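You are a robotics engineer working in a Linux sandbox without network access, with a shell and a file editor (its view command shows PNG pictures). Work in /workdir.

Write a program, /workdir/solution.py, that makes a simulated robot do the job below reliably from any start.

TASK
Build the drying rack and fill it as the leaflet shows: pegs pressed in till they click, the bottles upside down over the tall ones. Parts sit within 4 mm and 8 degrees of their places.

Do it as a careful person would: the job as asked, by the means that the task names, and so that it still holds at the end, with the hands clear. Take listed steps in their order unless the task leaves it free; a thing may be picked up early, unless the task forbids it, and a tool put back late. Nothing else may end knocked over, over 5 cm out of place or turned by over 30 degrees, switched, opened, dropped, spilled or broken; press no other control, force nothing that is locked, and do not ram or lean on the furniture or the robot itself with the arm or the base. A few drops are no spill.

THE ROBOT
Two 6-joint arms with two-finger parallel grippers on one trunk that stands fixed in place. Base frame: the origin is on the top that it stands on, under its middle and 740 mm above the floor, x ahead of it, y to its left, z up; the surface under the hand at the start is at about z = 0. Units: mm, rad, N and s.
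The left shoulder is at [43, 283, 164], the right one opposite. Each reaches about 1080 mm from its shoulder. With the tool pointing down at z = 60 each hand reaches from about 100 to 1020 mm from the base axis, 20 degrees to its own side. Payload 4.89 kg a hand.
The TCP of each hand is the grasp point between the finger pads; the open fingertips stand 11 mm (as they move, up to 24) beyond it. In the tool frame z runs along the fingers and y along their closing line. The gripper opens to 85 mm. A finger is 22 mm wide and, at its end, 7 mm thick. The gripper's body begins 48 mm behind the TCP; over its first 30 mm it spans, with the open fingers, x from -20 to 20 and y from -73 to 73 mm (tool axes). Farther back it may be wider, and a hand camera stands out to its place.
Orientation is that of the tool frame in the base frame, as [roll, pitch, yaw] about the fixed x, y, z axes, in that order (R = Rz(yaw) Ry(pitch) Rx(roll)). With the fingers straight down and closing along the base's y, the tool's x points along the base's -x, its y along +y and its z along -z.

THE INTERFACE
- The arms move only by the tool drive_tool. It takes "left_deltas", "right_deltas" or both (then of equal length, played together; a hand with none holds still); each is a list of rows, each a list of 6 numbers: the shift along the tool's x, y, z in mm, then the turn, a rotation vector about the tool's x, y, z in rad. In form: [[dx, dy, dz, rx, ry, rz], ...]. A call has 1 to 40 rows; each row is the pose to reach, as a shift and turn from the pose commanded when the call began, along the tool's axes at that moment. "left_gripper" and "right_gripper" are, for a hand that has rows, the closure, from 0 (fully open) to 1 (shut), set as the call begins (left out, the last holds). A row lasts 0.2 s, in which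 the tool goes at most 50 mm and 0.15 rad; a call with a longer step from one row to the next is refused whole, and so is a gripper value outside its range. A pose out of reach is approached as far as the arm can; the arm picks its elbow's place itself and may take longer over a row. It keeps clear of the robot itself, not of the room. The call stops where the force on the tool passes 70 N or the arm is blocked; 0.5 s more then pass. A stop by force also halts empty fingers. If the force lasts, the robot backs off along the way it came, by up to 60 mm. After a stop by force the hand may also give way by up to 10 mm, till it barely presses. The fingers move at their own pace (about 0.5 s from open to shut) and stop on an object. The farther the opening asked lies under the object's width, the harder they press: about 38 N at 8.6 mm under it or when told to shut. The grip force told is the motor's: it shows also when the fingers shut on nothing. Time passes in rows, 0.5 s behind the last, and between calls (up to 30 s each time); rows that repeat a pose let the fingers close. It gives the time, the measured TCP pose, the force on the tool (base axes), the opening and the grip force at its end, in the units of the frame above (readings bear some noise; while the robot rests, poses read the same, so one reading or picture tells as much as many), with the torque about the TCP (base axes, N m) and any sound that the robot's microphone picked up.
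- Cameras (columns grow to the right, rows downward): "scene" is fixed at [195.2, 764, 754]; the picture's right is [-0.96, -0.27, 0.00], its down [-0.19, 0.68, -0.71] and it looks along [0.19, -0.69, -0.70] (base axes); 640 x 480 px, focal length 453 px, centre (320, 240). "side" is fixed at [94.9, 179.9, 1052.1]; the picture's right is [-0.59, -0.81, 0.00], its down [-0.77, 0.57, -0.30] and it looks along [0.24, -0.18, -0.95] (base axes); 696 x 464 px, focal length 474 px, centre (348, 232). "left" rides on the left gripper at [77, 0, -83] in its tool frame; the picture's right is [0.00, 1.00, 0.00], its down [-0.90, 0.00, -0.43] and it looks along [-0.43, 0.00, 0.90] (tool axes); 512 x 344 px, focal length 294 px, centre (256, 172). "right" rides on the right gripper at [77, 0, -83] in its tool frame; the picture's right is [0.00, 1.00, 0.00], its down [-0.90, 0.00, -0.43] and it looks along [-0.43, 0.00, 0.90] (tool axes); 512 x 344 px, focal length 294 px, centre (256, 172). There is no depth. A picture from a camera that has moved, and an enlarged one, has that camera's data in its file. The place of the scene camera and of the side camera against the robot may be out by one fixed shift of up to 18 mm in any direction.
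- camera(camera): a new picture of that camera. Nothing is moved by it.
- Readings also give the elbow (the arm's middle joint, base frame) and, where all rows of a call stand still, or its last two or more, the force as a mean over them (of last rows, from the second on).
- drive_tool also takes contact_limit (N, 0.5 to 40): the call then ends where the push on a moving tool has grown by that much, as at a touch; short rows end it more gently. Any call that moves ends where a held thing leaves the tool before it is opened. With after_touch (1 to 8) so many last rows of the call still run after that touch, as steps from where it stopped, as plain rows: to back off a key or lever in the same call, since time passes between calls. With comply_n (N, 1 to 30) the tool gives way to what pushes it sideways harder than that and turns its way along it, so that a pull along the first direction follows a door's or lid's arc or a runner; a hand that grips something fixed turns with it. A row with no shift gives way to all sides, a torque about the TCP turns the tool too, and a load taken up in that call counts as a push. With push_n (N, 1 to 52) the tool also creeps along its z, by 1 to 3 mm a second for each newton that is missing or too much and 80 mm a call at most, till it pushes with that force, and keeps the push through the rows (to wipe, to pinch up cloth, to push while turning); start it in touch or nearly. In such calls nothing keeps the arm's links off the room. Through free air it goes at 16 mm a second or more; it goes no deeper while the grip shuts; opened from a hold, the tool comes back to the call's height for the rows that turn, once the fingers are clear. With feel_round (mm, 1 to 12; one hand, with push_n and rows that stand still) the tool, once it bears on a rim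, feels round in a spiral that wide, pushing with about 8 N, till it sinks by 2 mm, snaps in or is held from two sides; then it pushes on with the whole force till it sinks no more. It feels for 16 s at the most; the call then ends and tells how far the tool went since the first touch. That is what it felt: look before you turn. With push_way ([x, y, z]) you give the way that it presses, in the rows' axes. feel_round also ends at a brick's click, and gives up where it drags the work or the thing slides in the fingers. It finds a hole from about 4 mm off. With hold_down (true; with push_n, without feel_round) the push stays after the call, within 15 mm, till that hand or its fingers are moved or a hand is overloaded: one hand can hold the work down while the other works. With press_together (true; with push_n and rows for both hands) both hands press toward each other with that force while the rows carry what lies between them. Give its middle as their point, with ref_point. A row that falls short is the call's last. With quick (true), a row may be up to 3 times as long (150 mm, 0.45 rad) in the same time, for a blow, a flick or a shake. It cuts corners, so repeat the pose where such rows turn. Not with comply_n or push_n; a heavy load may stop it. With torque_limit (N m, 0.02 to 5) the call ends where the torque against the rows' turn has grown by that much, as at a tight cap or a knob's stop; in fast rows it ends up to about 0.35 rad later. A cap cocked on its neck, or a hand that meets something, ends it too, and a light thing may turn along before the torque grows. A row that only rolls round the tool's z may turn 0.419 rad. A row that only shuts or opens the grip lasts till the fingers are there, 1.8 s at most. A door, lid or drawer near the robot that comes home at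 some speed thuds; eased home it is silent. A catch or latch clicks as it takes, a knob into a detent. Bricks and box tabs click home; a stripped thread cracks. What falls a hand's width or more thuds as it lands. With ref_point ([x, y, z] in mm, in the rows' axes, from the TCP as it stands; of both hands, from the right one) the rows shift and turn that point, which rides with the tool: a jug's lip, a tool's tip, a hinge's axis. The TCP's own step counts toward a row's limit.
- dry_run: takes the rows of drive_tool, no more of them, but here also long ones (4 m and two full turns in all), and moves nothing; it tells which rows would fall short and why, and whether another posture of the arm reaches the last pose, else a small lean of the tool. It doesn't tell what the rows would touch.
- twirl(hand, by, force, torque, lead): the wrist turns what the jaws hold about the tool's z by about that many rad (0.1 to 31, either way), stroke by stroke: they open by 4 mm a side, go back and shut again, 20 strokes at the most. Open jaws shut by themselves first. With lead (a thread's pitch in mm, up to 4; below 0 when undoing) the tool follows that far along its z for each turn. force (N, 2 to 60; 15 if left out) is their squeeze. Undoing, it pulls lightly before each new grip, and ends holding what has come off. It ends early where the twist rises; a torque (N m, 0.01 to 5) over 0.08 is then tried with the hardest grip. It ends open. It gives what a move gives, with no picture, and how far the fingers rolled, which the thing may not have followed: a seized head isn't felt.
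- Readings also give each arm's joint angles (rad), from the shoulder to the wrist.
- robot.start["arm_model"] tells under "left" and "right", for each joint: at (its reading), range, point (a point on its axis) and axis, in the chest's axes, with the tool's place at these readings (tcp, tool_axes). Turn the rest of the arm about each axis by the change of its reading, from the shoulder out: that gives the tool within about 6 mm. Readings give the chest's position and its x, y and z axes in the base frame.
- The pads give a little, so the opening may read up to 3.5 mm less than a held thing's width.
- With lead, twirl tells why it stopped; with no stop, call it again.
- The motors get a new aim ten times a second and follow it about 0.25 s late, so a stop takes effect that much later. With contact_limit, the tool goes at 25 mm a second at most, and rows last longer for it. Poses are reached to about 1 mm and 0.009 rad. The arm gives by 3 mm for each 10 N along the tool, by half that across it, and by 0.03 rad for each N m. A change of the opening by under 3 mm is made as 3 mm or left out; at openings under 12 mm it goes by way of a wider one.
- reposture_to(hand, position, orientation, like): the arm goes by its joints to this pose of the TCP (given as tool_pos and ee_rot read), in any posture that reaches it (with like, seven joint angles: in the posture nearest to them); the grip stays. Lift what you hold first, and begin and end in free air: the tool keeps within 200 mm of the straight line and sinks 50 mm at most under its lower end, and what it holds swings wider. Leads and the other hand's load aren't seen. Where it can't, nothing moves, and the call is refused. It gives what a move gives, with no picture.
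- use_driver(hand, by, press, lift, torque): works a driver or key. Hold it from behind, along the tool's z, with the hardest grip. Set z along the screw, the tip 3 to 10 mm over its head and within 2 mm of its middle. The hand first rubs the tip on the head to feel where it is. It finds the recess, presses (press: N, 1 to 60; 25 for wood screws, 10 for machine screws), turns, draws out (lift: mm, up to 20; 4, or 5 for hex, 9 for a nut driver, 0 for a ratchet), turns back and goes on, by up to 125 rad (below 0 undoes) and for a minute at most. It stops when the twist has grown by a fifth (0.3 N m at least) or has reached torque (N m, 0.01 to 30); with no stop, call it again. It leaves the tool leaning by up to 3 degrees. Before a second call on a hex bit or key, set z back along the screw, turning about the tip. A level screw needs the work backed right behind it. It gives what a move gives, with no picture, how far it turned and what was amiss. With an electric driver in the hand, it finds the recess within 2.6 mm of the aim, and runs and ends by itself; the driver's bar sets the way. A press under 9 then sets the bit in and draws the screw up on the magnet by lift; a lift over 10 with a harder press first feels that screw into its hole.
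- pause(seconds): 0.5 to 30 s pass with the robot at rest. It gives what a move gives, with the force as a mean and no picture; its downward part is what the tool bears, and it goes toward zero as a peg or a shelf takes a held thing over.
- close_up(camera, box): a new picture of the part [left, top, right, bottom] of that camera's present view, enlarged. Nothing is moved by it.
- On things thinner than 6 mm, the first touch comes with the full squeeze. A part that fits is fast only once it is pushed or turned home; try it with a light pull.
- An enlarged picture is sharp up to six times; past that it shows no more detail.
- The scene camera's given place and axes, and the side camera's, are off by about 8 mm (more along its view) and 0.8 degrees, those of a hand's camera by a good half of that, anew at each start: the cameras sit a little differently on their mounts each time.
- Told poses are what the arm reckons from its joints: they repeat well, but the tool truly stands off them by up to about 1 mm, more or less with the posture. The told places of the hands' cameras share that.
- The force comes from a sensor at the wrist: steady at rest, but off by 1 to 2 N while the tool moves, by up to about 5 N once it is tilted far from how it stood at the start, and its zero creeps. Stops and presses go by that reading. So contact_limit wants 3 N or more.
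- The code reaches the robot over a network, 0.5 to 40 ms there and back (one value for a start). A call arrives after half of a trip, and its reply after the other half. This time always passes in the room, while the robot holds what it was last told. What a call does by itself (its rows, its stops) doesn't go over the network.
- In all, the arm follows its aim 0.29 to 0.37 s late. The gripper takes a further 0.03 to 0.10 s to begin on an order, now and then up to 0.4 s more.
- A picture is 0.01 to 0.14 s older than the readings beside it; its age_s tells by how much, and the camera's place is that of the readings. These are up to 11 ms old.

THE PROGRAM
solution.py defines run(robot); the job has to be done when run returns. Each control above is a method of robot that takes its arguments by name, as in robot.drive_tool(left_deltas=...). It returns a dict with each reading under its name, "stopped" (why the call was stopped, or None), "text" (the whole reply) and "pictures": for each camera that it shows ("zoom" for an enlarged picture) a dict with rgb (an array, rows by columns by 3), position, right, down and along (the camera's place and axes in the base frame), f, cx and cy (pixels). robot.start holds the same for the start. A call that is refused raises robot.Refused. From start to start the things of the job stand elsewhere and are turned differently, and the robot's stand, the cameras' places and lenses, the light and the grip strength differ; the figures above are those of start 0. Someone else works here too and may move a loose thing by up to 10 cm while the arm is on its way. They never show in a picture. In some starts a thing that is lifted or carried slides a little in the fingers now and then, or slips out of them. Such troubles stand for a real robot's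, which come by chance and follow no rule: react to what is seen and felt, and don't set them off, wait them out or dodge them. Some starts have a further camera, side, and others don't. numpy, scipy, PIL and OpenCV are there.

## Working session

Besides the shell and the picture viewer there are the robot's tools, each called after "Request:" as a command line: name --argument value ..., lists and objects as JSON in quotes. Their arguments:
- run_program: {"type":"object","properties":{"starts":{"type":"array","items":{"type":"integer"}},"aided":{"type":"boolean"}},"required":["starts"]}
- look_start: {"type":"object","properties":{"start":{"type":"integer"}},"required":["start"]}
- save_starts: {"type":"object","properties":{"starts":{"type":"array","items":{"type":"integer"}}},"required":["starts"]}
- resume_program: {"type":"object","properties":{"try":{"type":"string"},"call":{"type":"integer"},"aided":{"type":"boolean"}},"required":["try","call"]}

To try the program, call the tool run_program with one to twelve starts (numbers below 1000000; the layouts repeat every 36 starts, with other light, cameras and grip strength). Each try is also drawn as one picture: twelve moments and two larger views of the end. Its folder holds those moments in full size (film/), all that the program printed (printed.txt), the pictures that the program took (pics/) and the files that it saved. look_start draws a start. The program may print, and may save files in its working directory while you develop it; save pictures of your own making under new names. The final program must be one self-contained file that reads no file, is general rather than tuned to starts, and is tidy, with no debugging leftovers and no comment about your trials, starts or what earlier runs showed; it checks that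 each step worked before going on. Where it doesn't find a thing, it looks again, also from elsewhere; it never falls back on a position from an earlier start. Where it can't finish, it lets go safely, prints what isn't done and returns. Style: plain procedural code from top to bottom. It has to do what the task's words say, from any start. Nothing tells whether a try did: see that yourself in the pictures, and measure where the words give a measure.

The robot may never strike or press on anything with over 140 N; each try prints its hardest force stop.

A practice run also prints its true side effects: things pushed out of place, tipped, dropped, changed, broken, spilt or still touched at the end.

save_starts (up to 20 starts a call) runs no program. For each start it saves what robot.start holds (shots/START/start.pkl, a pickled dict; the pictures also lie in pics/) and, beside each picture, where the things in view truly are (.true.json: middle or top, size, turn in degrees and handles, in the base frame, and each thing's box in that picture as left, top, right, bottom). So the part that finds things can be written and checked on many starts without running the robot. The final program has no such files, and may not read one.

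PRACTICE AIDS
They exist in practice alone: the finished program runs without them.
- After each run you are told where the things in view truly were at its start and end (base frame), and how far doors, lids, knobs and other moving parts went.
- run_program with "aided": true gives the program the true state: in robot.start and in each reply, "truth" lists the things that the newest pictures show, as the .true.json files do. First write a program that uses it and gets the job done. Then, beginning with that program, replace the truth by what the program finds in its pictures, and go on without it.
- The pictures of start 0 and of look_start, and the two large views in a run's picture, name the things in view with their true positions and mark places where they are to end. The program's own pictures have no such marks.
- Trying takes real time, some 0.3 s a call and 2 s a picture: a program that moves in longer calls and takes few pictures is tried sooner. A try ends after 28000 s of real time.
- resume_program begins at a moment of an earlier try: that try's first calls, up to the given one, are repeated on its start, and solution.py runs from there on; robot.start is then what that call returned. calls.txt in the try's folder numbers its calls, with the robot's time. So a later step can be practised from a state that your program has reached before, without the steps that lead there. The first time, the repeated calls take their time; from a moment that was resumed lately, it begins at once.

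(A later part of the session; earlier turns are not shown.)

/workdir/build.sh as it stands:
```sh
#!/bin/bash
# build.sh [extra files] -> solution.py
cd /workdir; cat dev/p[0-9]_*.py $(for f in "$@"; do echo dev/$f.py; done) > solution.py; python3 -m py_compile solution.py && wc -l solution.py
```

```bash
cd /workdir && sed -n 361,700p dev/p6_handling.py; cat dev/e7.py; cat dev/dbg.py
```

```text
    set_gap(giver, meeting["opening"])
    move(giver, [shifted(tool(giver), -70 * tool(giver)[:3, 2])])
    check_hold(taker)


def let_go(hand, opening):
    """Open the fingers and draw them away."""
    kind, job["load"][hand] = job["load"][hand]["kind"], None
    set_gap(hand, opening)
    path = lead_in(tool(hand), LEAD_IN[kind])
    creep(hand, path[1:-3], 15)
    move(hand, path[-3:])


def lay_aside(hand):
    """Put a part down on a free spot, from where it can be taken afresh."""
    part = held(hand)
    way = way_to_lay_aside(hand, part["kind"], job["load"][hand]["grip"])
    if way is None:
        raise Trouble(f"there is no room to put the {part['kind']} down")
    travel(hand, way["joints"][-1], None, way["parked"])
    creep(hand, list(lead_in(way["pose"], 40)[::-1]) + [shifted(way["pose"], -3 * Z)], 4)
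    check_hold(hand)
    job["lost"] = place_of(held(hand))
    let_go(hand, way["opening"])


# ---------------------------------------------------------------- putting parts in

def place_for(kind, seat):
    """The pose of a part in the finished rack."""
    if kind == "deck":
        return shifted(known("tray")[0]["pose"], DECK_LEVEL * Z)
    return known("deck")[0]["pose"] @ frame((*seat, LENGTH[kind] / 2 + 3 * (kind == "brush")))


def is_placed(kind, seat):
    return any(thing.get("seat") == seat for thing in known(kind))


def follow_deck():
    """The parts that are in their places go along with the deck."""
    for part in job["things"]:
        if "seat" in part and part["kind"] != "deck":
            part["pose"] = place_for(part["kind"], part["seat"])


def note_placed(kind, seat):
    pose = place_for(kind, seat)
    for thing in in_the_way(kind, pose):
        forget(thing)
    job["things"].append({"kind": kind, "pose": pose, "seat": seat})
    job.update(tried=[], balks=0)
    follow_deck()


def refit_deck(view):
    """The deck has a little play in the tray. It may also have been lifted out."""
    deck = known("deck")[0]
    level = fit(deck, [view], (5, 3, 2, 1.2), (3, 3, 0.1, 0.001))
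    shifts = np.r_[0 * ROUND[:1], 14 * ROUND[::4]] if level["match"] < 0.4 else [0 * Z]
    free = max((fit(dict(deck, pose=shifted(deck["pose"], by)), [view], (12, 10, 8, 5, 3, 2, 1.2), (20, 20, 8, 0.1))
                for by in shifts), key=lambda thing: thing["match"])
    has_moved = is_clear(free) and free["match"] > level["match"] + 0.15 and not agrees(level, free, 3, 1.5)
    if has_moved or level["match"] > 0.5 and level["in sight"] > 0.15:
        deck.update(free if has_moved else level)
        follow_deck()
    if has_moved:
        del deck["seat"]
        deck["views"] = [view]
        raise Trouble("the deck has come out of the tray")


def is_seated(kind, seat, view):
    """Whether a part shows upright in its place."""
    if kind == "deck":
        deck = {"kind": kind, "pose": place_for(kind, seat)}
        found = fit(deck, [view], (6, 4, 2, 1.2, 1.2), (4, 4, 0.1, 0.001))
        return found["match"] > 0.62 and found["in sight"] > 0.25 and agrees(deck, found, 8, 3)
    refit_deck(view)
    part = {"kind": kind, "pose": place_for(kind, seat)}
    found = fit(part, [view], (4, 2, 1.2, 1.2), (4, 4, 0.3, 0.005))
    if kind == "holder" and not is_placed("brush", seat) and mouth_end(found, view) < 0:
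        return False
    return found["match"] > 0.5 and found["in sight"] > 0.25 and agrees(part, found, 3, 3)


def press(hand, force, over=None, **options):
    """Push the tool straight down with a force. The arm gives way sideways under it, unless it is kept over a point."""
    pose = tool(hand)
    offset = np.zeros(3) if over is None else (over - pose[:3, 3]) * (1, 1, 0)
    rows = [shifted(pose, min(row / 3, 1) * offset) for row in range(1, 7)]
    drive(hand, rows, push_n=force, push_way=(-pose[2, :3]).tolist(), **options)


def press_home(hand, over):
    """Press ever harder till there is a click or the fingers slide down the peg, and then ease off."""
    lowest, deck = tool(hand)[2, 3] - DETENT - 5, part_solids(known("deck")[0])
    for force in (17, 24, 31, 38, 45, 52):
        if not job["clicked"] and tool(hand)[2, 3] > lowest and finger_room(tool(hand)[None], gap(hand), deck)[0] > 1:
            press(hand, force, over)
    for force in (14, 3):
        press(hand, force, over)


def press_on_top(hand, peg):
    """Right a peg that stands loose in its socket, and press it home with the tips of the shut fingers."""
    half, views = LENGTH[peg["kind"]] / 2, [look_at(hand, peg)]
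    if look_from(hand, place_of(peg), 230, 35, unlike(views)):
        views.append(look_at(hand, peg))
    foot = shifted(peg["pose"], (DETENT - half) * Z)
    poses = foot @ turn(np.r_[0 * ROUND[:1], 0.25 * ROUND[::4]]) @ frame(half * Z)
    fits = [fit(dict(peg, pose=pose), views, (6, 4, 3, 2, 1.2), (4, 4, 1, 0.2)) for pose in poses]
    found = max(fits, key=lambda thing: thing["match"])
    top, home = apply(found["pose"], [half * Z])[0], place_of(peg) + half * Z
    for heading in sorted(ROUND, key=lambda heading: -heading @ tool(hand)[:3, 0]) if found["match"] > 0.4 else ():
        path = lead_in(frame(top + fingertip(0) * Z, -Z, heading), 25)
        way = reaches(hand, path, 0.0, room_solids())
        if way is not None:
            set_gap(hand, 0)
            travel(hand, way[0][-1], None, way[1])
            align(hand, path[-4])
            if not creep(hand, [shifted(path[0], -(DETENT + 3) * Z)]):
                press(hand, 5)
                press(hand, 5, home)
                press_home(hand, home)
            move(hand, lead_in(tool(hand), 25)[-4:])
            break


def sticks(hand):
    """Whether the deck rises with a peg that is drawn up a little, as it does once the stud is in its hole."""
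    pose, decks = tool(hand), known("deck")
    for rise in (0, 5):
        creep(hand, [shifted(pose, rise * Z)], 15)
        decks.append(fit(decks[-1], [wide_view(hand)], (8, 5, 3, 2, 1.2, 1.2), (10, 10, 10, 0.1)))
    creep(hand, [pose])
    foot = np.r_[place_of(held(hand))[:2], DECK_LEVEL]
    return apply(decks[2]["pose"] @ np.linalg.inv(decks[1]["pose"]), [foot])[0, 2] > DECK_LEVEL + 2.2


def push_in(hand, pose):
    """Press a peg into its socket, which the tool has reached at this pose; tells whether the stud has entered.

    A stud that bears on the rim of the hole is pushed toward its middle, and the tool goes along with that.
    """
    job["clicked"], unloaded = False, force_on(hand)
    creep(hand, [shifted(pose, -4 * Z)])
    over = touch = tool(hand)[:3, 3]

    def has_entered():
        check_hold(hand)
        return tool(hand)[2, 3] < max(pose[2, 3] + STUD_ENTERED, touch[2] - 1)

    for force in (10, 10, 14):
        press(hand, force, over)
        if has_entered():
            break
        over = over + np.clip(0.5 * (force_on(hand) - unloaded), -1, 1)
    else:
        press(hand, 10, feel_round=2)
        press(hand, 3)
        over = tool(hand)[:3, 3]
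        press(hand, 20, over)
        press(hand, 3, over)
    is_beside = tool(hand)[2, 3] < pose[2, 3] + 1 or np.linalg.norm((over - touch)[:2]) > 7
    if not job["clicked"] and (is_beside or not has_entered()) and not sticks(hand):
        return False
    press_home(hand, over)
    return True


def lower(hand, pose):
    """Lower a part into its place, which the tool has reached at this pose; tells whether it has gone in."""
    kind = job["load"][hand]["kind"]
    creep(hand, [shifted(pose, -4 * Z)])
    check_hold(hand)
    if kind in TIGHT and tool(hand)[2, 3] > pose[2, 3] + SEATED[kind]:
        press(hand, 10, feel_round=4)
        press(hand, 3)
    return tool(hand)[2, 3] < pose[2, 3] + SEATED[kind]


def put(hand, seat, way):
    """Bring the part that a hand holds to its place, let it go, and make sure that it sits there."""
    kind = job["load"][hand]["kind"]
    travel(hand, way["joints"][-1], None, way["parked"])
    check_grip(hand, closely=job["balks"] > 0)
    if kind != "deck":
        refit_deck(wide_view(hand))
    part = {"kind": kind, "pose": place_for(kind, seat), "seat": seat}
    pose = carried_over(way["pose"], {"pose": way["pose"] @ job["load"][hand]["grip"]}, part)
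    path = lead_in(pose, LEAD_IN[kind])
    move(hand, path[:-5:-1])
    align(hand, path[-4])
    if not (push_in if "peg" in kind else lower)(hand, pose):
        job["balks"] += 1
        move(hand, lead_in(tool(hand), LEAD_IN[kind])[-4:])
        lose(part, "does not go into its place")
    let_go(hand, way["opening"])
    if "peg" in kind:
        for _ in range(2):
            if not job["clicked"]:
                press_on_top(hand, part)
        is_done = job["clicked"]
    else:
        is_done = (is_seated(kind, seat, wide_view(hand))
                   or look_from(hand, place_of(part), 260, 30) and is_seated(kind, seat, wide_view(hand)))
    if not is_done:
        lose(part, "does not sit as it should")
    note_placed(kind, seat)


# ---------------------------------------------------------------- the job

def withdraw():
    """After a trouble, bring the hands up and take note of a part that has slipped out."""
    for hand in HANDS:
        if job["load"][hand] is not None:
            check_hold(hand)
    for hand in HANDS:
        if tool(hand)[2, 3] < 110:
            creep(hand, lead_in(tool(hand), 40)[1:], 15)


def advance(kind, seat):
    """Do the next thing that brings a part of a kind nearer to its seat."""
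    if job["lost"] is not None:
        survey(1, [kind])
    hand = next((hand for hand in HANDS if job["load"][hand] is not None), None)
    target = place_for(kind, seat)
    if job["balks"] > 3:
        return inspect() if hand is None else lay_aside(hand)
    if hand is None:
        has_fallen_in = "peg" not in kind and in_the_way(kind, target) and all(
            look_from(watcher, target[:3, 3], 260, 20) and is_seated(kind, seat, wide_view(watcher))
            for watcher in sorted(job["calibrated"]))
        return note_placed(kind, seat) if has_fallen_in else take(kind, seat)
    load = job["load"][hand]
    if load["kind"] != kind or in_the_way(kind, target) or width_in(kind, load["grip"]) != WIDTH[kind]:
        return lay_aside(hand)
    if angle(load["grip"][:3, 2], -Z) < MOST_PITCH[kind] + 5:
        way = next(ways_to_put(hand, kind, load["grip"], target), None)
        if way is not None:
            return put(hand, seat, way)
    meeting = None if kind in RINGS + ("deck",) else way_to_hand_over(hand, kind, load["grip"], target)
    return lay_aside(hand) if meeting is None else hand_over(hand, meeting)


def attempt(step, *arguments):
    """Try a step; tells whether it went without trouble. Data that cannot be worked out count as trouble too."""
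    try:
        if job["troubled"]:
            withdraw()
        job["troubled"] = False
        step(*arguments)
    except (Trouble, job["robot"].Refused, ValueError, LookupError, cv2.error) as trouble:
        print(f"Trouble: {trouble}.")
        job["troubled"] = True
    return not job["troubled"]


def persist(step, *arguments):
    if not any(attempt(step, *arguments) for _ in range(4)):
        raise Impasse("a step has failed again and again")


def undone(steps_to_do=STEPS):
    return [step for step in steps_to_do if not is_placed(*step)]


def install(steps_to_do):
    """Work on the first step that is not done, till all are."""
    tries = collections.Counter()
    while undone(steps_to_do):
        step = undone(steps_to_do)[0]
        tries[step] += 1
        if tries[step] > 24:
            raise Impasse(f"the {step[0]} could not be put in")
        attempt(advance, *step)


def inspect():
    """Look at the rack from several sides. A part that shows in its place in none of the views counts as lost."""
    doubtful = [part for part in job["things"] if "seat" in part and part["kind"] not in TIGHT[:3]]
    views, job["balks"] = [], 0
    for hand in HANDS * 3:
        if doubtful and look_from(hand, place_of(known("deck")[0]) + 30 * Z, 300, 30, unlike(views)):
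            views.append(wide_view(hand))
            doubtful = [part for part in doubtful if not is_seated(part["kind"], part["seat"], views[-1])]
    for part in doubtful:
        forget(part)
        job["lost"] = place_of(part)


def clear_hands():
    """Put down what is still held, and park the arms."""
    for hand in HANDS:
        if job["load"][hand] is not None:
            lay_aside(hand)
    for hand in HANDS:
        travel(hand, PARKED[0])


def build():
    persist(find_workplace)
    install(STEPS[:1])
    for hand in HANDS:
        persist(calibrate, hand)
    find_leaflet(job["overview"])
    persist(survey, 8, SEATS)
    for _ in range(3):
        install(STEPS)
        persist(inspect)
        if not undone():
            break


def run(robot):
    job.clear()
    job.update(robot=robot, now=robot.start, things=[], fixtures=[], lost=None, tried=[], balks=0, clicked=False,
               troubled=False, calibrated=set(), load=dict.fromkeys(HANDS), random=np.random.default_rng(0),
               correction=dict.fromkeys(HANDS, np.eye(4)), balance=dict.fromkeys(HANDS, np.ones(3)),
               focal={hand: robot.start["pictures"][hand]["f"] for hand in HANDS})
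    try:
        build()
    except Impasse as impasse:
        print(f"Stopping: {impasse}.")
    if not any(attempt(clear_hands) for _ in range(4)):
        print("Not done: the hands are not clear.")
    print(f"Not in place: {', '.join(kind for kind, _ in undone())}." if undone() else "The rack is built and filled.")
wrap('push_in', before=lambda h, pose: log('   aim', pose[:3, 3], tool(h)[:3, 3], force_on(h)))
TROUBLES[1] = 20
_run = run
def run(robot):
    try:
        _run(Spy(robot))
    except Abort as a:
        print('aborted', a)
    finally:
        dump(); import resource; log('end', job['robot'].n, job['now']['time'], 'MB', resource.getrusage(0).ru_maxrss / 1e3, 'cpu', time.process_time())


# ======== debug
import pickle, time, os
np.set_printoptions(suppress=True, precision=2, linewidth=200)
VIEWS = []
_make_view = make_view
def make_view(hand, shot, rgb):
    v = _make_view(hand, shot, rgb); v['id'] = len(VIEWS)
    VIEWS.append(dict(hand=hand, rgb=cv2.imencode('.jpg', rgb[..., ::-1], [1, 97])[1], mount=v['mount'], f=v['f'], centre=v['centre'], now={k: x for k, x in job['now'].items() if k not in ('pictures', 'text', 'truth')},
        correction=dict(job['correction']), balance=dict(job['balance']), things=[{k: x for k, x in t.items() if k != 'views'} for t in job['things']], load={h: l and dict(l) for h, l in job['load'].items()}, truth=job.get('truth'), call=job['robot'].n))
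    return v
class Spy:
    def __init__(s, r, n=0): s.r = r; s.n = n; s.start = r.start; s.Refused = r.Refused; s.loud = False
    def __getattr__(s, name):
        def call(**k):
            out = getattr(s.r, name)(**k); s.n += 1
            if 'truth' in out: job['truth'] = out['truth']
            if name == 'drive_tool' and (s.loud or out['stopped'] or 'push_n' in k or len([l for l in out['text'].split('\n') if not l.startswith(('left_', 'right_', 'chest', 'time', 'left joints allow', 'right joints allow', 'head pan', 'hardest press', 'stops so far'))])):
                h = 'left' if 'left_deltas' in k else 'right'
                extra = [l for l in out['text'].split('\n') if not l.startswith(('left_', 'right_', 'chest', 'time', 'left joints allow', 'right joints allow', 'head pan', 'hardest press', 'stops so far'))]
                log(f"   #{s.n} {h} { {a: round(b, 2) for a, b in k.items() if 'deltas' not in a and 'way' not in a} } pos {np.array(out[h+'_tool_pos'])} F {np.array(out[h+'_contact_force'])} gap {out[h+'_finger_gap']} grip {out[h+'_grip_force']} | {' / '.join(extra).replace('the force on the tool changed by as much as was asked; the commanded pose now lies on the row\'s line, as far along as the tool got', 'touch')[:300]}")
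            return out
        return call
def dump():
    pickle.dump(VIEWS, open('views.pkl', 'wb'))
def checkpoint(name):
    st = {k: v for k, v in job.items() if k not in ('robot', 'now')}
    st['things'] = [dict(t, views=[]) if 'views' in t else t for t in st['things']]
    pickle.dump((job['robot'].n, st), open(f'cp_{name}.pkl', 'wb')); log('checkpoint', name, 'call', job['robot'].n, 'time', job['now']['time'])
def init(robot):
    job.clear()
    job.update(robot=Spy(robot), now=robot.start, lost=None, troubled=False, tried=[], balks=0, clicked=False, things=[], fixtures=[], calibrated=set(), random=np.random.default_rng(0), load=dict.fromkeys(HANDS),
               correction=dict.fromkeys(HANDS, np.eye(4)), balance=dict.fromkeys(HANDS, np.ones(3)), focal={h: robot.start['pictures'][h]['f'] if h in robot.start.get('pictures',{}) else 293.9 for h in HANDS})
def restore(robot, path):
    n, st = pickle.load(open(path, 'rb')); job.clear(); job.update(tried=[], balks=0, clicked=False, troubled=False); job.update(st, robot=Spy(robot, n), now=robot.start, lost=None)
def pp(T): return f"{T[:3,3]} z{T[:3,2].round(3)} yaw {np.degrees(np.arctan2(T[1,0],T[0,0])):.2f}"
def corr(h): return np.hstack(steps(np.eye(4), job['correction'][h])) * [1, 1, 1, 57, 57, 57]
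def restore_view(robot, path, i):
    v = pickle.load(open(path, 'rb'))[i]; init(robot); job['robot'].n = v['call']
    job.update(correction=v['correction'], balance=v['balance'], load=v['load'], things=v['things'], calibrated=set(HANDS)); set_fixtures(known('tray')[0]['pose'])

LOG = open('log.txt', 'w')
def log(*a): print(*a, file=LOG, flush=True)
def diff(a, b): return f"d{place_of(b) - place_of(a)} {angle(a['pose'][:3,2], b['pose'][:3,2]):.1f}deg"
def wrap(name, before=None, after=None):
    f = globals()[name]
    def g(*a, **k):
        if before: before(*a, **k)
        r = f(*a, **k)
        if after: after(r, *a, **k)
        return r
    globals()[name] = g
import sys
def _fit_after(r, thing, views, *a, **k):
    who = sys._getframe(2).f_code.co_name
    if who in ('take', 'check_grip', 'find_in_hand', 'is_seated', 'refit_deck', 'calibrate', 'measure_tray', 'press_on_top'):
        log(f"   fit {who} {thing['kind']} v{[v.get('id') for v in views]} {place_of(r)} {diff(thing, r)} m{r['match']:.2f} s{r['in sight']:.2f}", corr(views[0]['hand']) if who == 'calibrate' else '')
wrap('fit', after=_fit_after)
wrap('plan', after=lambda w, t, *a: log(f"  plan {t['kind']} {place_of(t)} z{t['pose'][:3,2]} m{t.get('match', 0):.2f}:", w and f"{w['hand']} {w['use']} lean {angle(w['pose'][:3,2], -Z):.0f} pitch {angle(w['grip'][:3,2], -Z):.0f} grip {w['grip'][:3,3]} open {w['opening']}"))
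wrap('close_on', after=lambda r, h, pose, kind, grip: log(f"   close {h} {r} err {steps(pose, tool(h))[0]} gap {gap(h)} grip {job['now'][h + '_grip_force']} F {job['now'][h + '_contact_force']}"))
for _n in ('take', 'put', 'hand_over', 'lay_aside', 'press_on_top', 'calibrate', 'survey', 'inspect', 'clear_hands'):
    wrap(_n, before=lambda *a, _n=_n, **k: log(f"{_n} {[x for x in a if isinstance(x, (str, tuple))]} #{job['robot'].n} t{job['now']['time']:.0f}"))
wrap('let_go', before=lambda h, o: log(f"   let go at {place_of(held(h))} tilt {angle(held(h)['pose'][:3,2], Z):.1f} lean {angle(tool(h)[:3,2], -Z):.0f} F {job['now'][h + '_contact_force']}"))
wrap('scan', after=lambda r, v: log(f"  scan v{v.get('id')} {v['hand']}", {k: len(loose(k)) for k in COLOUR if loose(k)}))
_print = print
def print(*a, **k):
    if 'file' not in k: _print('!!', *a, f"#{job['robot'].n}", file=LOG, flush=True)
    if 'file' not in k and sys.exc_info()[0] not in (None, Trouble, Impasse):
        import traceback; traceback.print_exc(file=LOG); _print('EXCEPTION')
    _print(*a, **k)

class Abort(Exception): pass
TROUBLES = [0, 14]
def _count(ok, *a):
    TROUBLES[0] += not ok
    if TROUBLES[0] > TROUBLES[1]: raise Abort('too many troubles')
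wrap('attempt', after=_count)
wrap('put', after=lambda r, *a: checkpoint(16 - len(undone())) if not os.path.exists(f'cp_{16 - len(undone())}.pkl') else None)
wrap('survey', after=lambda r, least, kinds: checkpoint('surveyed') if least > 1 else None)
wrap('is_seated', after=lambda r, kind, seat, v: log('   seated', kind, seat, r))
wrap('right_way_round', after=lambda r, t, v: log('   upended', t['kind']) if r['pose'][:3, 2] @ t['pose'][:3, 2] < 0 else None)
```

```bash
cd /workdir && ./build.sh dbg e7 e13
```

```text
2226 solution.py
```

Request:
run_program --starts '[25,29,30,31,32,35]' --aided true

```text
start 25: the program ran to its end; ended at 2382 s after 2272 calls; force stops 0; side effects: none; picture: runs/034_start25/film.png
truly, at the start (base frame, mm): white peg deck middle [410.0, 250.0, 24.0], turned -90.0 degrees; small blue bottle middle [471.0, -30.0, 62.0], turned 104.0 degrees; small blue bottle middle [402.0, -301.0, 62.0], turned -66.0 degrees; small blue bottle middle [341.0, -407.0, 62.0], turned -178.0 degrees; black collar middle [288.0, 335.0, 15.0], turned -150.0 degrees; orange seal middle [315.0, -200.0, 17.0], turned -90.0 degrees; black collar middle [189.0, 83.0, 14.0], turned -82.0 degrees; orange seal middle [315.0, -275.0, 17.0], turned -90.0 degrees; teal brush holder middle [155.0, -264.0, 31.0], turned 110.0 degrees; pink neck brush middle [382.0, -355.0, 70.0], turned -90.0 degrees; tall green peg middle [230.0, -190.0, 51.0], turned -90.0 degrees; tall green peg middle [230.0, -245.0, 51.0], turned -90.0 degrees; tall green peg middle [230.0, -300.0, 51.0], turned -90.0 degrees; short yellow peg middle [185.0, 343.0, 6.0], turned -101.0 degrees; short yellow peg middle [168.0, 279.0, 6.0], turned -50.0 degrees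; short yellow peg middle [276.0, 280.0, 12.0], turned -128.0 degrees
truly, at the end (base frame, mm): white peg deck middle [318.0, -22.0, 36.0], turned -90.0 degrees; small blue bottle middle [403.0, -61.0, 56.0], turned 97.0 degrees; small blue bottle middle [402.0, -301.0, 62.0], turned -66.0 degrees; small blue bottle middle [341.0, -407.0, 62.0], turned -178.0 degrees; black collar middle [276.0, 5.0, 32.0], turned -166.0 degrees; orange seal middle [276.0, -104.0, 26.0], turned -110.0 degrees; black collar middle [276.0, 59.0, 32.0], turned 102.0 degrees; orange seal middle [277.0, -50.0, 26.0], turned -60.0 degrees; teal brush holder middle [357.0, -108.0, 54.0], turned 139.0 degrees; pink neck brush middle [382.0, -355.0, 70.0], turned -90.0 degrees; tall green peg middle [358.0, 62.0, 67.0], turned 91.0 degrees; tall green peg middle [358.0, 4.0, 67.0], turned -60.0 degrees; tall green peg middle [358.0, -54.0, 67.0], turned 96.0 degrees; short yellow peg middle [276.0, -103.0, 48.0], turned 121.0 degrees; short yellow peg middle [276.0, 5.0, 48.0], turned 142.0 degrees; short yellow peg middle [276.0, 59.0, 48.0], turned 48.0 degrees
FAILED ('bottle', (40, 84)) the bottle could not be put in
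FAILED ('bottle', (40, 26)) the bottle could not be put in
EXCEPTION
aborted too many troubles

start 29: the program ran to its end; ended at 2960 s after 1938 calls; force stops 0; side effects: none; picture: runs/034_start29/film.png
truly, at the start (base frame, mm): white peg deck middle [410.0, 250.0, 24.0], turned -90.0 degrees; small blue bottle middle [450.0, -24.0, 62.0], turned 3.0 degrees; small blue bottle middle [429.0, -251.0, 62.0], turned 5.0 degrees; small blue bottle middle [501.0, -304.0, 62.0], turned -156.0 degrees; black collar middle [285.0, 336.0, 15.0], turned 134.0 degrees; orange seal middle [315.0, -200.0, 17.0], turned -90.0 degrees; black collar middle [283.0, 151.0, 15.0], turned -47.0 degrees; orange seal middle [315.0, -275.0, 17.0], turned -90.0 degrees; teal brush holder middle [260.0, -377.0, 37.0], turned 80.0 degrees; pink neck brush middle [382.0, -355.0, 70.0], turned -90.0 degrees; tall green peg middle [230.0, -190.0, 51.0], turned -90.0 degrees; tall green peg middle [230.0, -245.0, 51.0], turned -90.0 degrees; tall green peg middle [230.0, -300.0, 51.0], turned -90.0 degrees; short yellow peg middle [157.0, 269.0, 6.0], turned 18.0 degrees; short yellow peg middle [240.0, 352.0, 12.0], turned 107.0 degrees; short yellow peg middle [129.0, 299.0, 6.0], turned -131.0 degrees
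truly, at the end (base frame, mm): white peg deck middle [318.0, -19.0, 36.0], turned -90.0 degrees; small blue bottle middle [359.0, 67.0, 79.0], turned -149.0 degrees; small blue bottle middle [357.0, 7.0, 79.0], turned 6.0 degrees; small blue bottle middle [358.0, -51.0, 79.0], turned 25.0 degrees; black collar middle [276.0, 63.0, 32.0], turned 74.0 degrees; orange seal middle [276.0, -46.0, 26.0], turned -78.0 degrees; black collar middle [77.0, 26.0, 9.0], turned 131.0 degrees; orange seal middle [276.0, -99.0, 26.0], turned -60.0 degrees; teal brush holder middle [358.0, -104.0, 54.0], turned 80.0 degrees; pink neck brush middle [104.0, 6.0, 10.0], turned 124.0 degrees; tall green peg middle [358.0, 65.0, 67.0], turned -92.0 degrees; tall green peg middle [358.0, 7.0, 67.0], turned 59.0 degrees; tall green peg middle [358.0, -51.0, 67.0], turned -75.0 degrees; short yellow peg middle [276.0, 62.0, 48.0], turned -133.0 degrees; short yellow peg middle [276.0, -100.0, 48.0], turned 105.0 degrees; short yellow peg middle [276.0, -46.0, 48.0], turned 26.0 degrees
FAILED ('collar', (-42, 27)) no collar was found that can be taken
FAILED ('brush', (40, -85)) the brush could not be put in
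Not in place: collar, brush.

start 30: the program ran to its end; ended at 2105 s after 1811 calls; force stops 0; side effects: dr short3 on the floor; picture: runs/034_start30/film.png
truly, at the start (base frame, mm): white peg deck middle [410.0, 250.0, 24.0], turned -90.0 degrees; small blue bottle middle [439.0, 43.0, 62.0], turned -140.0 degrees; small blue bottle middle [470.0, -394.0, 62.0], turned -60.0 degrees; small blue bottle middle [327.0, -496.0, 21.0], turned 175.0 degrees; black collar middle [267.0, 369.0, 15.0], turned 64.0 degrees; orange seal middle [315.0, -200.0, 17.0], turned -90.0 degrees; black collar middle [269.0, 181.0, 15.0], turned -169.0 degrees; orange seal middle [315.0, -275.0, 17.0], turned -90.0 degrees; teal brush holder middle [315.0, -355.0, 37.0], turned -90.0 degrees; pink neck brush middle [382.0, -355.0, 70.0], turned -90.0 degrees; tall green peg middle [230.0, -190.0, 51.0], turned -90.0 degrees; tall green peg middle [230.0, -245.0, 51.0], turned -90.0 degrees; tall green peg middle [230.0, -300.0, 51.0], turned -90.0 degrees; short yellow peg middle [255.0, 251.0, 12.0], turned -99.0 degrees; short yellow peg middle [208.0, 343.0, 12.0], turned -8.0 degrees; short yellow peg middle [167.0, 286.0, 6.0], turned -114.0 degrees
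truly, at the end (base frame, mm): white peg deck middle [318.0, -22.0, 36.0], turned -90.0 degrees; small blue bottle middle [359.0, 62.0, 79.0], turned 90.0 degrees; small blue bottle middle [358.0, 3.0, 79.0], turned 96.0 degrees; small blue bottle middle [358.0, -54.0, 79.0], turned -120.0 degrees; black collar middle [277.0, 5.0, 32.0], turned 26.0 degrees; orange seal middle [277.0, -49.0, 26.0], turned -77.0 degrees; black collar middle [276.0, 60.0, 32.0], turned 126.0 degrees; orange seal middle [315.0, -275.0, 17.0], turned -90.0 degrees; teal brush holder middle [357.0, -107.0, 54.0], turned 44.0 degrees; pink neck brush middle [359.0, -107.0, 91.0], turned -30.0 degrees; tall green peg middle [358.0, 62.0, 67.0], turned -105.0 degrees; tall green peg middle [358.0, 4.0, 67.0], turned 115.0 degrees; tall green peg middle [358.0, -54.0, 67.0], turned -61.0 degrees; short yellow peg middle [276.0, 59.0, 48.0], turned -107.0 degrees; short yellow peg middle [276.0, -49.0, 48.0], turned 78.0 degrees; short yellow peg middle [276.0, 5.0, 48.0], turned 100.0 degrees
FAILED ('yellow peg', (-42, -81)) no yellow peg was found that can be taken
Not in place: yellow peg, seal.

start 31: the program ran to its end; ended at 1955 s after 1443 calls; force stops 0; side effects: none; picture: runs/034_start31/film.png
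truly, at the start (base frame, mm): white peg deck middle [410.0, 250.0, 24.0], turned -90.0 degrees; small blue bottle middle [477.0, -117.0, 62.0], turned -81.0 degrees; small blue bottle middle [576.0, -294.0, 21.0], turned 83.0 degrees; small blue bottle middle [552.0, -489.0, 21.0], turned 51.0 degrees; black collar middle [287.0, 310.0, 15.0], turned -90.0 degrees; orange seal middle [315.0, -200.0, 17.0], turned -90.0 degrees; black collar middle [278.0, 154.0, 15.0], turned -3.0 degrees; orange seal middle [315.0, -275.0, 17.0], turned -90.0 degrees; teal brush holder middle [232.0, -402.0, 37.0], turned -103.0 degrees; pink neck brush middle [382.0, -355.0, 70.0], turned -90.0 degrees; tall green peg middle [230.0, -190.0, 51.0], turned -90.0 degrees; tall green peg middle [230.0, -245.0, 51.0], turned -90.0 degrees; tall green peg middle [230.0, -300.0, 51.0], turned -90.0 degrees; short yellow peg middle [163.0, 303.0, 6.0], turned 48.0 degrees; short yellow peg middle [263.0, 349.0, 12.0], turned -97.0 degrees; short yellow peg middle [165.0, 250.0, 6.0], turned 20.0 degrees
truly, at the end (base frame, mm): white peg deck middle [320.0, -22.0, 36.0], turned -90.0 degrees; small blue bottle middle [359.0, 62.0, 79.0], turned 46.0 degrees; small blue bottle middle [358.0, 5.0, 79.0], turned -22.0 degrees; small blue bottle middle [360.0, -53.0, 79.0], turned 135.0 degrees; black collar middle [277.0, 61.0, 32.0], turned -150.0 degrees; orange seal middle [278.0, -49.0, 26.0], turned -19.0 degrees; black collar middle [277.0, 6.0, 32.0], turned -76.0 degrees; orange seal middle [278.0, -103.0, 26.0], turned 1.0 degrees; teal brush holder middle [361.0, -106.0, 54.0], turned -22.0 degrees; pink neck brush middle [360.0, -107.0, 91.0], turned 154.0 degrees; tall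 green peg middle [359.0, 63.0, 67.0], turned -35.0 degrees; tall green peg middle [361.0, 5.0, 67.0], turned -61.0 degrees; tall green peg middle [360.0, -53.0, 67.0], turned -74.0 degrees; short yellow peg middle [277.0, 59.0, 48.0], turned -142.0 degrees; short yellow peg middle [278.0, -49.0, 48.0], turned 132.0 degrees; short yellow peg middle [278.0, -103.0, 48.0], turned 86.0 degrees
The rack is built and filled.

start 32: the program ran to its end; ended at 2479 s after 1807 calls; force stops 0; side effects: none; picture: runs/034_start32/film.png
truly, at the start (base frame, mm): white peg deck middle [410.0, 300.0, 24.0], turned -90.0 degrees; small blue bottle middle [417.0, -160.0, 62.0], turned -153.0 degrees; small blue bottle middle [460.0, -225.0, 62.0], turned -90.0 degrees; small blue bottle middle [572.0, -327.0, 21.0], turned -98.0 degrees; black collar middle [169.0, 338.0, 9.0], turned -14.0 degrees; orange seal middle [315.0, -150.0, 17.0], turned -90.0 degrees; black collar middle [185.0, 102.0, 13.0], turned 19.0 degrees; orange seal middle [315.0, -225.0, 17.0], turned -90.0 degrees; teal brush holder middle [150.0, -230.0, 31.0], turned -25.0 degrees; pink neck brush middle [382.0, -305.0, 70.0], turned -90.0 degrees; tall green peg middle [230.0, -140.0, 51.0], turned -90.0 degrees; tall green peg middle [230.0, -195.0, 51.0], turned -90.0 degrees; tall green peg middle [230.0, -250.0, 51.0], turned -90.0 degrees; short yellow peg middle [297.0, 421.0, 12.0], turned 136.0 degrees; short yellow peg middle [206.0, 292.0, 12.0], turned 111.0 degrees; short yellow peg middle [248.0, 308.0, 12.0], turned 45.0 degrees
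truly, at the end (base frame, mm): white peg deck middle [318.0, 30.0, 36.0], turned -90.0 degrees; small blue bottle middle [358.0, 55.0, 79.0], turned -88.0 degrees; small blue bottle middle [358.0, 114.0, 79.0], turned -90.0 degrees; small blue bottle middle [358.0, -3.0, 79.0], turned 120.0 degrees; black collar middle [276.0, 111.0, 32.0], turned -51.0 degrees; orange seal middle [275.0, 2.0, 26.0], turned -73.0 degrees; black collar middle [85.0, 22.0, 9.0], turned -176.0 degrees; orange seal middle [276.0, -51.0, 26.0], turned 100.0 degrees; teal brush holder middle [357.0, -55.0, 54.0], turned 49.0 degrees; pink neck brush middle [358.0, -54.0, 91.0], turned 176.0 degrees; tall green peg middle [358.0, 114.0, 67.0], turned -77.0 degrees; tall green peg middle [358.0, 56.0, 67.0], turned 53.0 degrees; tall green peg middle [358.0, -2.0, 67.0], turned -177.0 degrees; short yellow peg middle [276.0, -51.0, 48.0], turned -75.0 degrees; short yellow peg middle [276.0, 111.0, 48.0], turned -26.0 degrees; short yellow peg middle [276.0, 57.0, 48.0], turned 72.0 degrees
FAILED ('collar', (-42, 27)) no collar was found that can be taken
Not in place: collar.

start 35: the program ran to its end; ended at 2461 s after 2318 calls; force stops 0; side effects: dr brush is still touched; picture: runs/034_start35/film.png
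truly, at the start (base frame, mm): white peg deck middle [410.0, 250.0, 24.0], turned -90.0 degrees; small blue bottle middle [468.0, 25.0, 62.0], turned 46.0 degrees; small blue bottle middle [375.0, -248.0, 62.0], turned 163.0 degrees; small blue bottle middle [497.0, -414.0, 62.0], turned 30.0 degrees; black collar middle [273.0, 272.0, 15.0], turned 1.0 degrees; orange seal middle [315.0, -200.0, 17.0], turned -90.0 degrees; black collar middle [272.0, 153.0, 15.0], turned -144.0 degrees; orange seal middle [315.0, -275.0, 17.0], turned -90.0 degrees; teal brush holder middle [282.0, -371.0, 37.0], turned 104.0 degrees; pink neck brush middle [382.0, -355.0, 70.0], turned -90.0 degrees; tall green peg middle [230.0, -190.0, 51.0], turned -90.0 degrees; tall green peg middle [230.0, -245.0, 51.0], turned -90.0 degrees; tall green peg middle [230.0, -300.0, 51.0], turned -90.0 degrees; short yellow peg middle [259.0, 321.0, 12.0], turned -80.0 degrees; short yellow peg middle [213.0, 299.0, 12.0], turned 148.0 degrees; short yellow peg middle [255.0, 358.0, 12.0], turned 54.0 degrees
truly, at the end (base frame, mm): white peg deck middle [317.0, -21.0, 36.0], turned -90.0 degrees; small blue bottle middle [358.0, 64.0, 79.0], turned -76.0 degrees; small blue bottle middle [325.0, -73.0, 75.0], turned -97.0 degrees; small blue bottle middle [496.0, -414.0, 62.0], turned 30.0 degrees; black collar middle [275.0, 6.0, 32.0], turned 9.0 degrees; orange seal middle [275.0, -48.0, 26.0], turned -78.0 degrees; black collar middle [274.0, 61.0, 32.0], turned -160.0 degrees; orange seal middle [275.0, -101.0, 26.0], turned -44.0 degrees; teal brush holder middle [358.0, -108.0, 55.0], turned 126.0 degrees; pink neck brush middle [358.0, -106.0, 224.0], turned -46.0 degrees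; tall green peg middle [357.0, 63.0, 67.0], turned -75.0 degrees; tall green peg middle [357.0, 5.0, 67.0], turned -60.0 degrees; tall green peg middle [358.0, -52.0, 67.0], turned 49.0 degrees; short yellow peg middle [274.0, -47.0, 48.0], turned 66.0 degrees; short yellow peg middle [275.0, 6.0, 48.0], turned -110.0 degrees; short yellow peg middle [275.0, -102.0, 48.0], turned 175.0 degrees
FAILED ('bottle', (40, 26)) the bottle could not be put in
FAILED ('bottle', (40, -32)) the bottle could not be put in
EXCEPTION
aborted too many troubles
```

```bash
cd /workdir; for s in 25 29 30 31 32 35; do echo "== $s"; grep -n '!!\|DROP\|FAILED' runs/034_start$s/log.txt | cut -c1-130 | awk '{k=$0; sub(/^[0-9]+:/,"",k); sub(/#[0-9]+$/,"",k); if (k==p) {n++} else {if (n) print "     x" n+1; print $0; n=0}; p=k}' | head -70; done
```

```text
== 25
17:DROP deck [403.29 207.24 145.95]
19:!! Trouble: test drop. #65
20:!! Trouble: the deck has slipped out of the left hand. #65
72:DROP green peg [339.16 -16.53 201.95]
74:!! Trouble: test drop. #238
75:!! Trouble: the green peg has slipped out of the right hand. #238
134:DROP green peg [ 460.83 -203.54  354.36]
136:!! Trouble: test drop. #355
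137:!! Trouble: the green peg has slipped out of the left hand. #355
178:DROP yellow peg [297.96 212.83 196.86]
180:!! Trouble: test drop. #426
181:!! Trouble: the yellow peg has slipped out of the left hand. #426
226:DROP yellow peg [285.71 238.85 167.04]
228:!! Trouble: test drop. #509
229:!! Trouble: the yellow peg has slipped out of the right hand. #509
271:DROP yellow peg [235.69   8.79 137.51]
272:!! Trouble: test drop. #592
327:DROP yellow peg [379.29 251.47 208.67]
329:!! Trouble: test drop. #709
330:!! Trouble: the yellow peg has slipped out of the left hand. #709
369:!! Trouble: the holder is no longer where it was. #790
403:DROP collar [ 158.08 -117.41  311.56]
405:!! Trouble: test drop. #859
406:!! Trouble: the collar has slipped out of the left hand. #859
462:DROP seal [ 300.69 -131.85  196.78]
464:!! Trouble: test drop. #976
465:!! Trouble: the seal has slipped out of the right hand. #976
538:DROP bottle [416.45 -64.21 638.55]
540:!! Trouble: test drop. #1131
541:!! Trouble: the bottle has slipped out of the right hand. #1131
549:!! Trouble: the bottle is no longer where it was. #1151
     x21
714:!! FAILED ('bottle', (40, 84)) the bottle could not be put in #1552
722:!! Trouble: the bottle is no longer where it was. #1572
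     x24
930:!! FAILED ('bottle', (40, 26)) the bottle could not be put in #2056
940:!! Trouble: the bottle is no longer where it was. #2081
     x6
1008:!! aborted too many troubles #2272
== 29
17:DROP deck [391.59 -16.78 197.01]
18:!! Trouble: test drop. #62
19:!! Trouble: the deck has slipped out of the left hand. #62
70:DROP green peg [321.14 -54.45 205.29]
72:!! Trouble: test drop. #227
73:!! Trouble: the green peg has slipped out of the right hand. #227
111:DROP green peg [ 282.49 -187.57  200.04]
113:!! Trouble: test drop. #298
114:!! Trouble: the green peg has slipped out of the right hand. #298
212:DROP yellow peg [229.9  -29.99 145.32]
213:!! Trouble: test drop. #476
257:DROP yellow peg [ 197.76 -125.74  367.83]
259:!! Trouble: test drop. #560
260:!! Trouble: the yellow peg has slipped out of the right hand. #560
301:DROP yellow peg [477.98 172.5  171.63]
303:!! Trouble: test drop. #654
304:!! Trouble: the yellow peg has slipped out of the right hand. #654
362:DROP collar [250.14 -46.24 220.08]
364:!! Trouble: test drop. #779
365:!! Trouble: the collar has slipped out of the left hand. #779
376:!! Trouble: the collar is no longer where it was. #795
452:!! FAILED ('collar', (-42, 27)) no collar was found that can be taken #1020
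500:!! Trouble: the bottle lies otherwise than it seemed. #1113
534:DROP bottle [ 375.5  -232.99  205.94]
536:!! Trouble: test drop. #1186
537:!! Trouble: the bottle has slipped out of the right hand. #1186
577:DROP bottle [456.52 -97.93 451.6 ]
579:!! Trouble: test drop. #1276
580:!! Trouble: the bottle has slipped out of the left hand. #1276
616:DROP brush [ 300.32 -233.27  261.58]
618:!! Trouble: test drop. #1357
619:!! Trouble: the brush has slipped out of the right hand. #1357
644:!! Trouble: the brush was missed by the fingers. #1406
     x2
672:!! Trouble: the brush is no longer where it was. #1465
690:!! Trouble: the brush was missed by the fingers. #1502
     x7
795:!! Trouble: the brush is no longer where it was. #1712
803:!! Trouble: something is in the way to the brush. #1728
807:!! Trouble: the brush is no longer where it was. #1733
819:!! Trouble: the brush lies otherwise than it seemed. #1752
830:!! Trouble: the brush was missed by the fingers. #1772
     x3
862:!! Trouble: the brush is no longer where it was. #1834
870:!! Trouble: something is in the way to the brush. #1851
881:!! Trouble: the brush was missed by the fingers. #1869
     x2
900:!! FAILED ('brush', (40, -85)) the brush could not be put in #1906
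977:!! Not in place: collar, brush. #1938
== 30
49:DROP green peg [ 255.8  -161.25  184.75]
51:!! Trouble: test drop. #182
52:!! Trouble: the green peg has slipped out of the right hand. #182
88:DROP green peg [344.25 -75.41 203.18]
90:!! Trouble: test drop. #244
91:!! Trouble: the green peg has slipped out of the right hand. #244
159:DROP yellow peg [238.97 101.35 322.9 ]
161:!! Trouble: test drop. #376
162:!! Trouble: the yellow peg has slipped out of the right hand. #376
224:DROP yellow peg [ 368.03 -112.14  251.37]
226:!! Trouble: test drop. #570
227:!! Trouble: the yellow peg has slipped out of the left hand. #570
285:!! Trouble: the yellow peg was missed by the fingers. #746
319:!! Trouble: the yellow peg lies otherwise than it seemed. #870
331:DROP yellow peg [469.89 210.31 256.14]
332:!! Trouble: test drop. #894
419:!! FAILED ('yellow peg', (-42, -81)) no yellow peg was found that can be taken #1224
432:DROP holder [ 434.38 -212.53  287.83]
434:!! Trouble: test drop. #1252
435:!! Trouble: the holder has slipped out of the right hand. #1252
505:DROP collar [320.98 186.07 186.12]
507:!! Trouble: test drop. #1368
508:!! Trouble: the collar has slipped out of the left hand. #1368
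541:DROP collar [253.1  248.08 175.28]
543:!! Trouble: test drop. #1436
544:!! Trouble: the collar has slipped out of the right hand. #1436
595:DROP bottle [224.26 148.71 345.06]
597:!! Trouble: test drop. #1533
598:!! Trouble: the bottle has slipped out of the left hand. #1533
639:DROP bottle [ 401.57 -323.22  213.05]
641:!! Trouble: test drop. #1637
642:!! Trouble: the bottle has slipped out of the right hand. #1637
793:!! Not in place: yellow peg, seal. #1811
== 31
49:DROP green peg [321.71 -54.98 205.66]
51:!! Trouble: test drop. #178
52:!! Trouble: the green peg has slipped out of the right hand. #178
58:!! Trouble: the green peg is no longer where it was. #188
140:DROP yellow peg [260.92 110.96 210.19]
142:!! Trouble: test drop. #348
143:!! Trouble: the yellow peg has slipped out of the right hand. #348
189:DROP yellow peg [ 380.26 -108.99  252.49]
191:!! Trouble: test drop. #439
192:!! Trouble: the yellow peg has slipped out of the left hand. #439
243:DROP yellow peg [ 334.4  -161.51  160.74]
245:!! Trouble: test drop. #523
246:!! Trouble: the yellow peg has slipped out of the right hand. #523
256:!! Trouble: the yellow peg is no longer where it was. #538
305:DROP collar [311.82 179.65 168.49]
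307:!! Trouble: test drop. #623
308:!! Trouble: the collar has slipped out of the left hand. #623
361:DROP holder [ 450.71 -252.24  206.2 ]
363:!! Trouble: test drop. #716
364:!! Trouble: the holder has slipped out of the right hand. #716
401:DROP collar [342.02  91.73 171.32]
403:!! Trouble: test drop. #798
404:!! Trouble: the collar has slipped out of the left hand. #798
444:!! Trouble: the collar is no longer where it was. #875
458:DROP collar [364.03  16.74 355.54]
460:!! Trouble: test drop. #903
461:!! Trouble: the collar has slipped out of the left hand. #903
494:DROP seal [315.53 -93.76 240.45]
496:!! Trouble: test drop. #966
497:!! Trouble: the seal has slipped out of the right hand. #966
550:DROP bottle [ 425.13 -115.14  263.85]
552:!! Trouble: test drop. #1074
553:!! Trouble: the bottle has slipped out of the left hand. #1074
589:DROP bottle [ 340.43 -250.76  321.54]
591:!! Trouble: test drop. #1149
592:!! Trouble: the bottle has slipped out of the right hand. #1149
628:DROP bottle [ 387.31 -210.79  304.93]
630:!! Trouble: test drop. #1228
631:!! Trouble: the bottle has slipped out of the right hand. #1228
667:DROP brush [ 410.49 -351.72  220.48]
669:!! Trouble: test drop. #1301
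670:!! Trouble: the brush has slipped out of the right hand. #1301
683:!! Trouble: the brush was missed by the fingers. #1327
     x3
766:!! The rack is built and filled. #1443
== 32
17:DROP deck [410.88 222.46 183.05]
19:!! Trouble: test drop. #62
20:!! Trouble: the deck has slipped out of the left hand. #62
39:!! Trouble: the deck has slid in the left hand. #104
95:DROP green peg [ 255.57 -166.94  184.07]
97:!! Trouble: test drop. #267
98:!! Trouble: the green peg has slipped out of the right hand. #267
136:DROP green peg [ 326.28 -121.57  207.74]
138:!! Trouble: test drop. #342
139:!! Trouble: the green peg has slipped out of the right hand. #342
153:!! Trouble: the right arm was stopped: stopped in row 7 (right hand): the held thing left the tool; the commanded pose is now 
154:!! Trouble: the green peg has slipped out of the right hand. #363
173:!! Trouble: the green peg has slid in the right hand. #396
201:!! Trouble: the yellow peg was missed by the fingers. #444
215:DROP yellow peg [397.42 155.66 284.56]
217:!! Trouble: test drop. #472
218:!! Trouble: the yellow peg has slipped out of the left hand. #472
260:DROP yellow peg [266.09 242.24 149.58]
262:!! Trouble: test drop. #561
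263:!! Trouble: the yellow peg has slipped out of the left hand. #561
308:DROP yellow peg [340.73 120.91 265.96]
310:!! Trouble: test drop. #652
311:!! Trouble: the yellow peg has slipped out of the right hand. #652
370:DROP yellow peg [440.24  75.55 220.74]
372:!! Trouble: test drop. #762
373:!! Trouble: the yellow peg has slipped out of the left hand. #762
413:DROP holder [464.06 -87.8  253.96]
415:!! Trouble: test drop. #840
416:!! Trouble: the holder has slipped out of the left hand. #840
470:DROP collar [227.15  73.33 239.66]
472:!! Trouble: test drop. #953
473:!! Trouble: the collar has slipped out of the left hand. #953
543:!! FAILED ('collar', (-42, 27)) no collar was found that can be taken #1182
575:DROP seal [ 315.32 -142.95  304.67]
577:!! Trouble: test drop. #1242
578:!! Trouble: the seal has slipped out of the right hand. #1242
610:DROP bottle [ 352.23 -195.21  274.68]
612:!! Trouble: test drop. #1305
613:!! Trouble: the bottle has slipped out of the right hand. #1305
671:DROP bottle [ 368.46 -210.09  274.91]
673:!! Trouble: test drop. #1428
674:!! Trouble: the bottle has slipped out of the right hand. #1428
710:DROP brush [ 399.54 -190.29  337.7 ]
712:!! Trouble: test drop. #1505
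713:!! Trouble: the brush has slipped out of the right hand. #1505
726:!! Trouble: the brush was missed by the fingers. #1527
     x2
754:!! Trouble: the right arm was stopped: stopped in row 7 (right hand): the held thing left the tool; the commanded pose is now 
755:!! Trouble: the brush has slipped out of the right hand. #1578
768:!! Trouble: the brush was missed by the fingers. #1604
     x5
836:!! Trouble: the brush lies otherwise than it seemed. #1735
939:!! Not in place: collar. #1807
== 35
100:DROP green peg [401.45 -64.47 419.89]
102:!! Trouble: test drop. #280
103:!! Trouble: the green peg has slipped out of the left hand. #280
158:DROP yellow peg [317.83 -50.71 317.32]
160:!! Trouble: test drop. #392
161:!! Trouble: the yellow peg has slipped out of the left hand. #392
231:!! Trouble: the yellow peg is no longer where it was. #528
245:DROP yellow peg [319.34 292.11 136.86]
246:!! Trouble: test drop. #558
247:!! Trouble: the yellow peg has slipped out of the left hand. #558
289:DROP yellow peg [326.82 -65.46 258.66]
291:!! Trouble: test drop. #642
292:!! Trouble: the yellow peg has slipped out of the right hand. #642
383:DROP holder [ 366.92 -100.68  211.02]
385:!! Trouble: test drop. #828
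386:!! Trouble: the holder has slipped out of the right hand. #828
419:!! Trouble: the collar is no longer where it was. #897
452:DROP collar [265.75 267.42 172.88]
454:!! Trouble: test drop. #963
455:!! Trouble: the collar has slipped out of the right hand. #963
488:DROP seal [ 346.04 -185.55  158.86]
490:!! Trouble: test drop. #1027
491:!! Trouble: the seal has slipped out of the right hand. #1027
528:DROP seal [ 314.07 -126.05  223.28]
530:!! Trouble: test drop. #1101
531:!! Trouble: the seal has slipped out of the right hand. #1101
570:DROP bottle [552.51 135.71 370.56]
572:!! Trouble: test drop. #1182
573:!! Trouble: the bottle has slipped out of the left hand. #1182
581:!! Trouble: something is in the way to the bottle. #1197
615:DROP bottle [ 307.45 -165.86  334.22]
617:!! Trouble: test drop. #1267
618:!! Trouble: the bottle has slipped out of the right hand. #1267
628:!! Trouble: the bottle is no longer where it was. #1297
     x21
790:!! FAILED ('bottle', (40, 26)) the bottle could not be put in #1702
801:!! Trouble: the bottle is no longer where it was. #1727
     x24
1019:!! FAILED ('bottle', (40, -32)) the bottle could not be put in #2242
1036:!! Trouble: the brush does not go into its place. #2280
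     x3
1053:!! aborted too many troubles #2318
```

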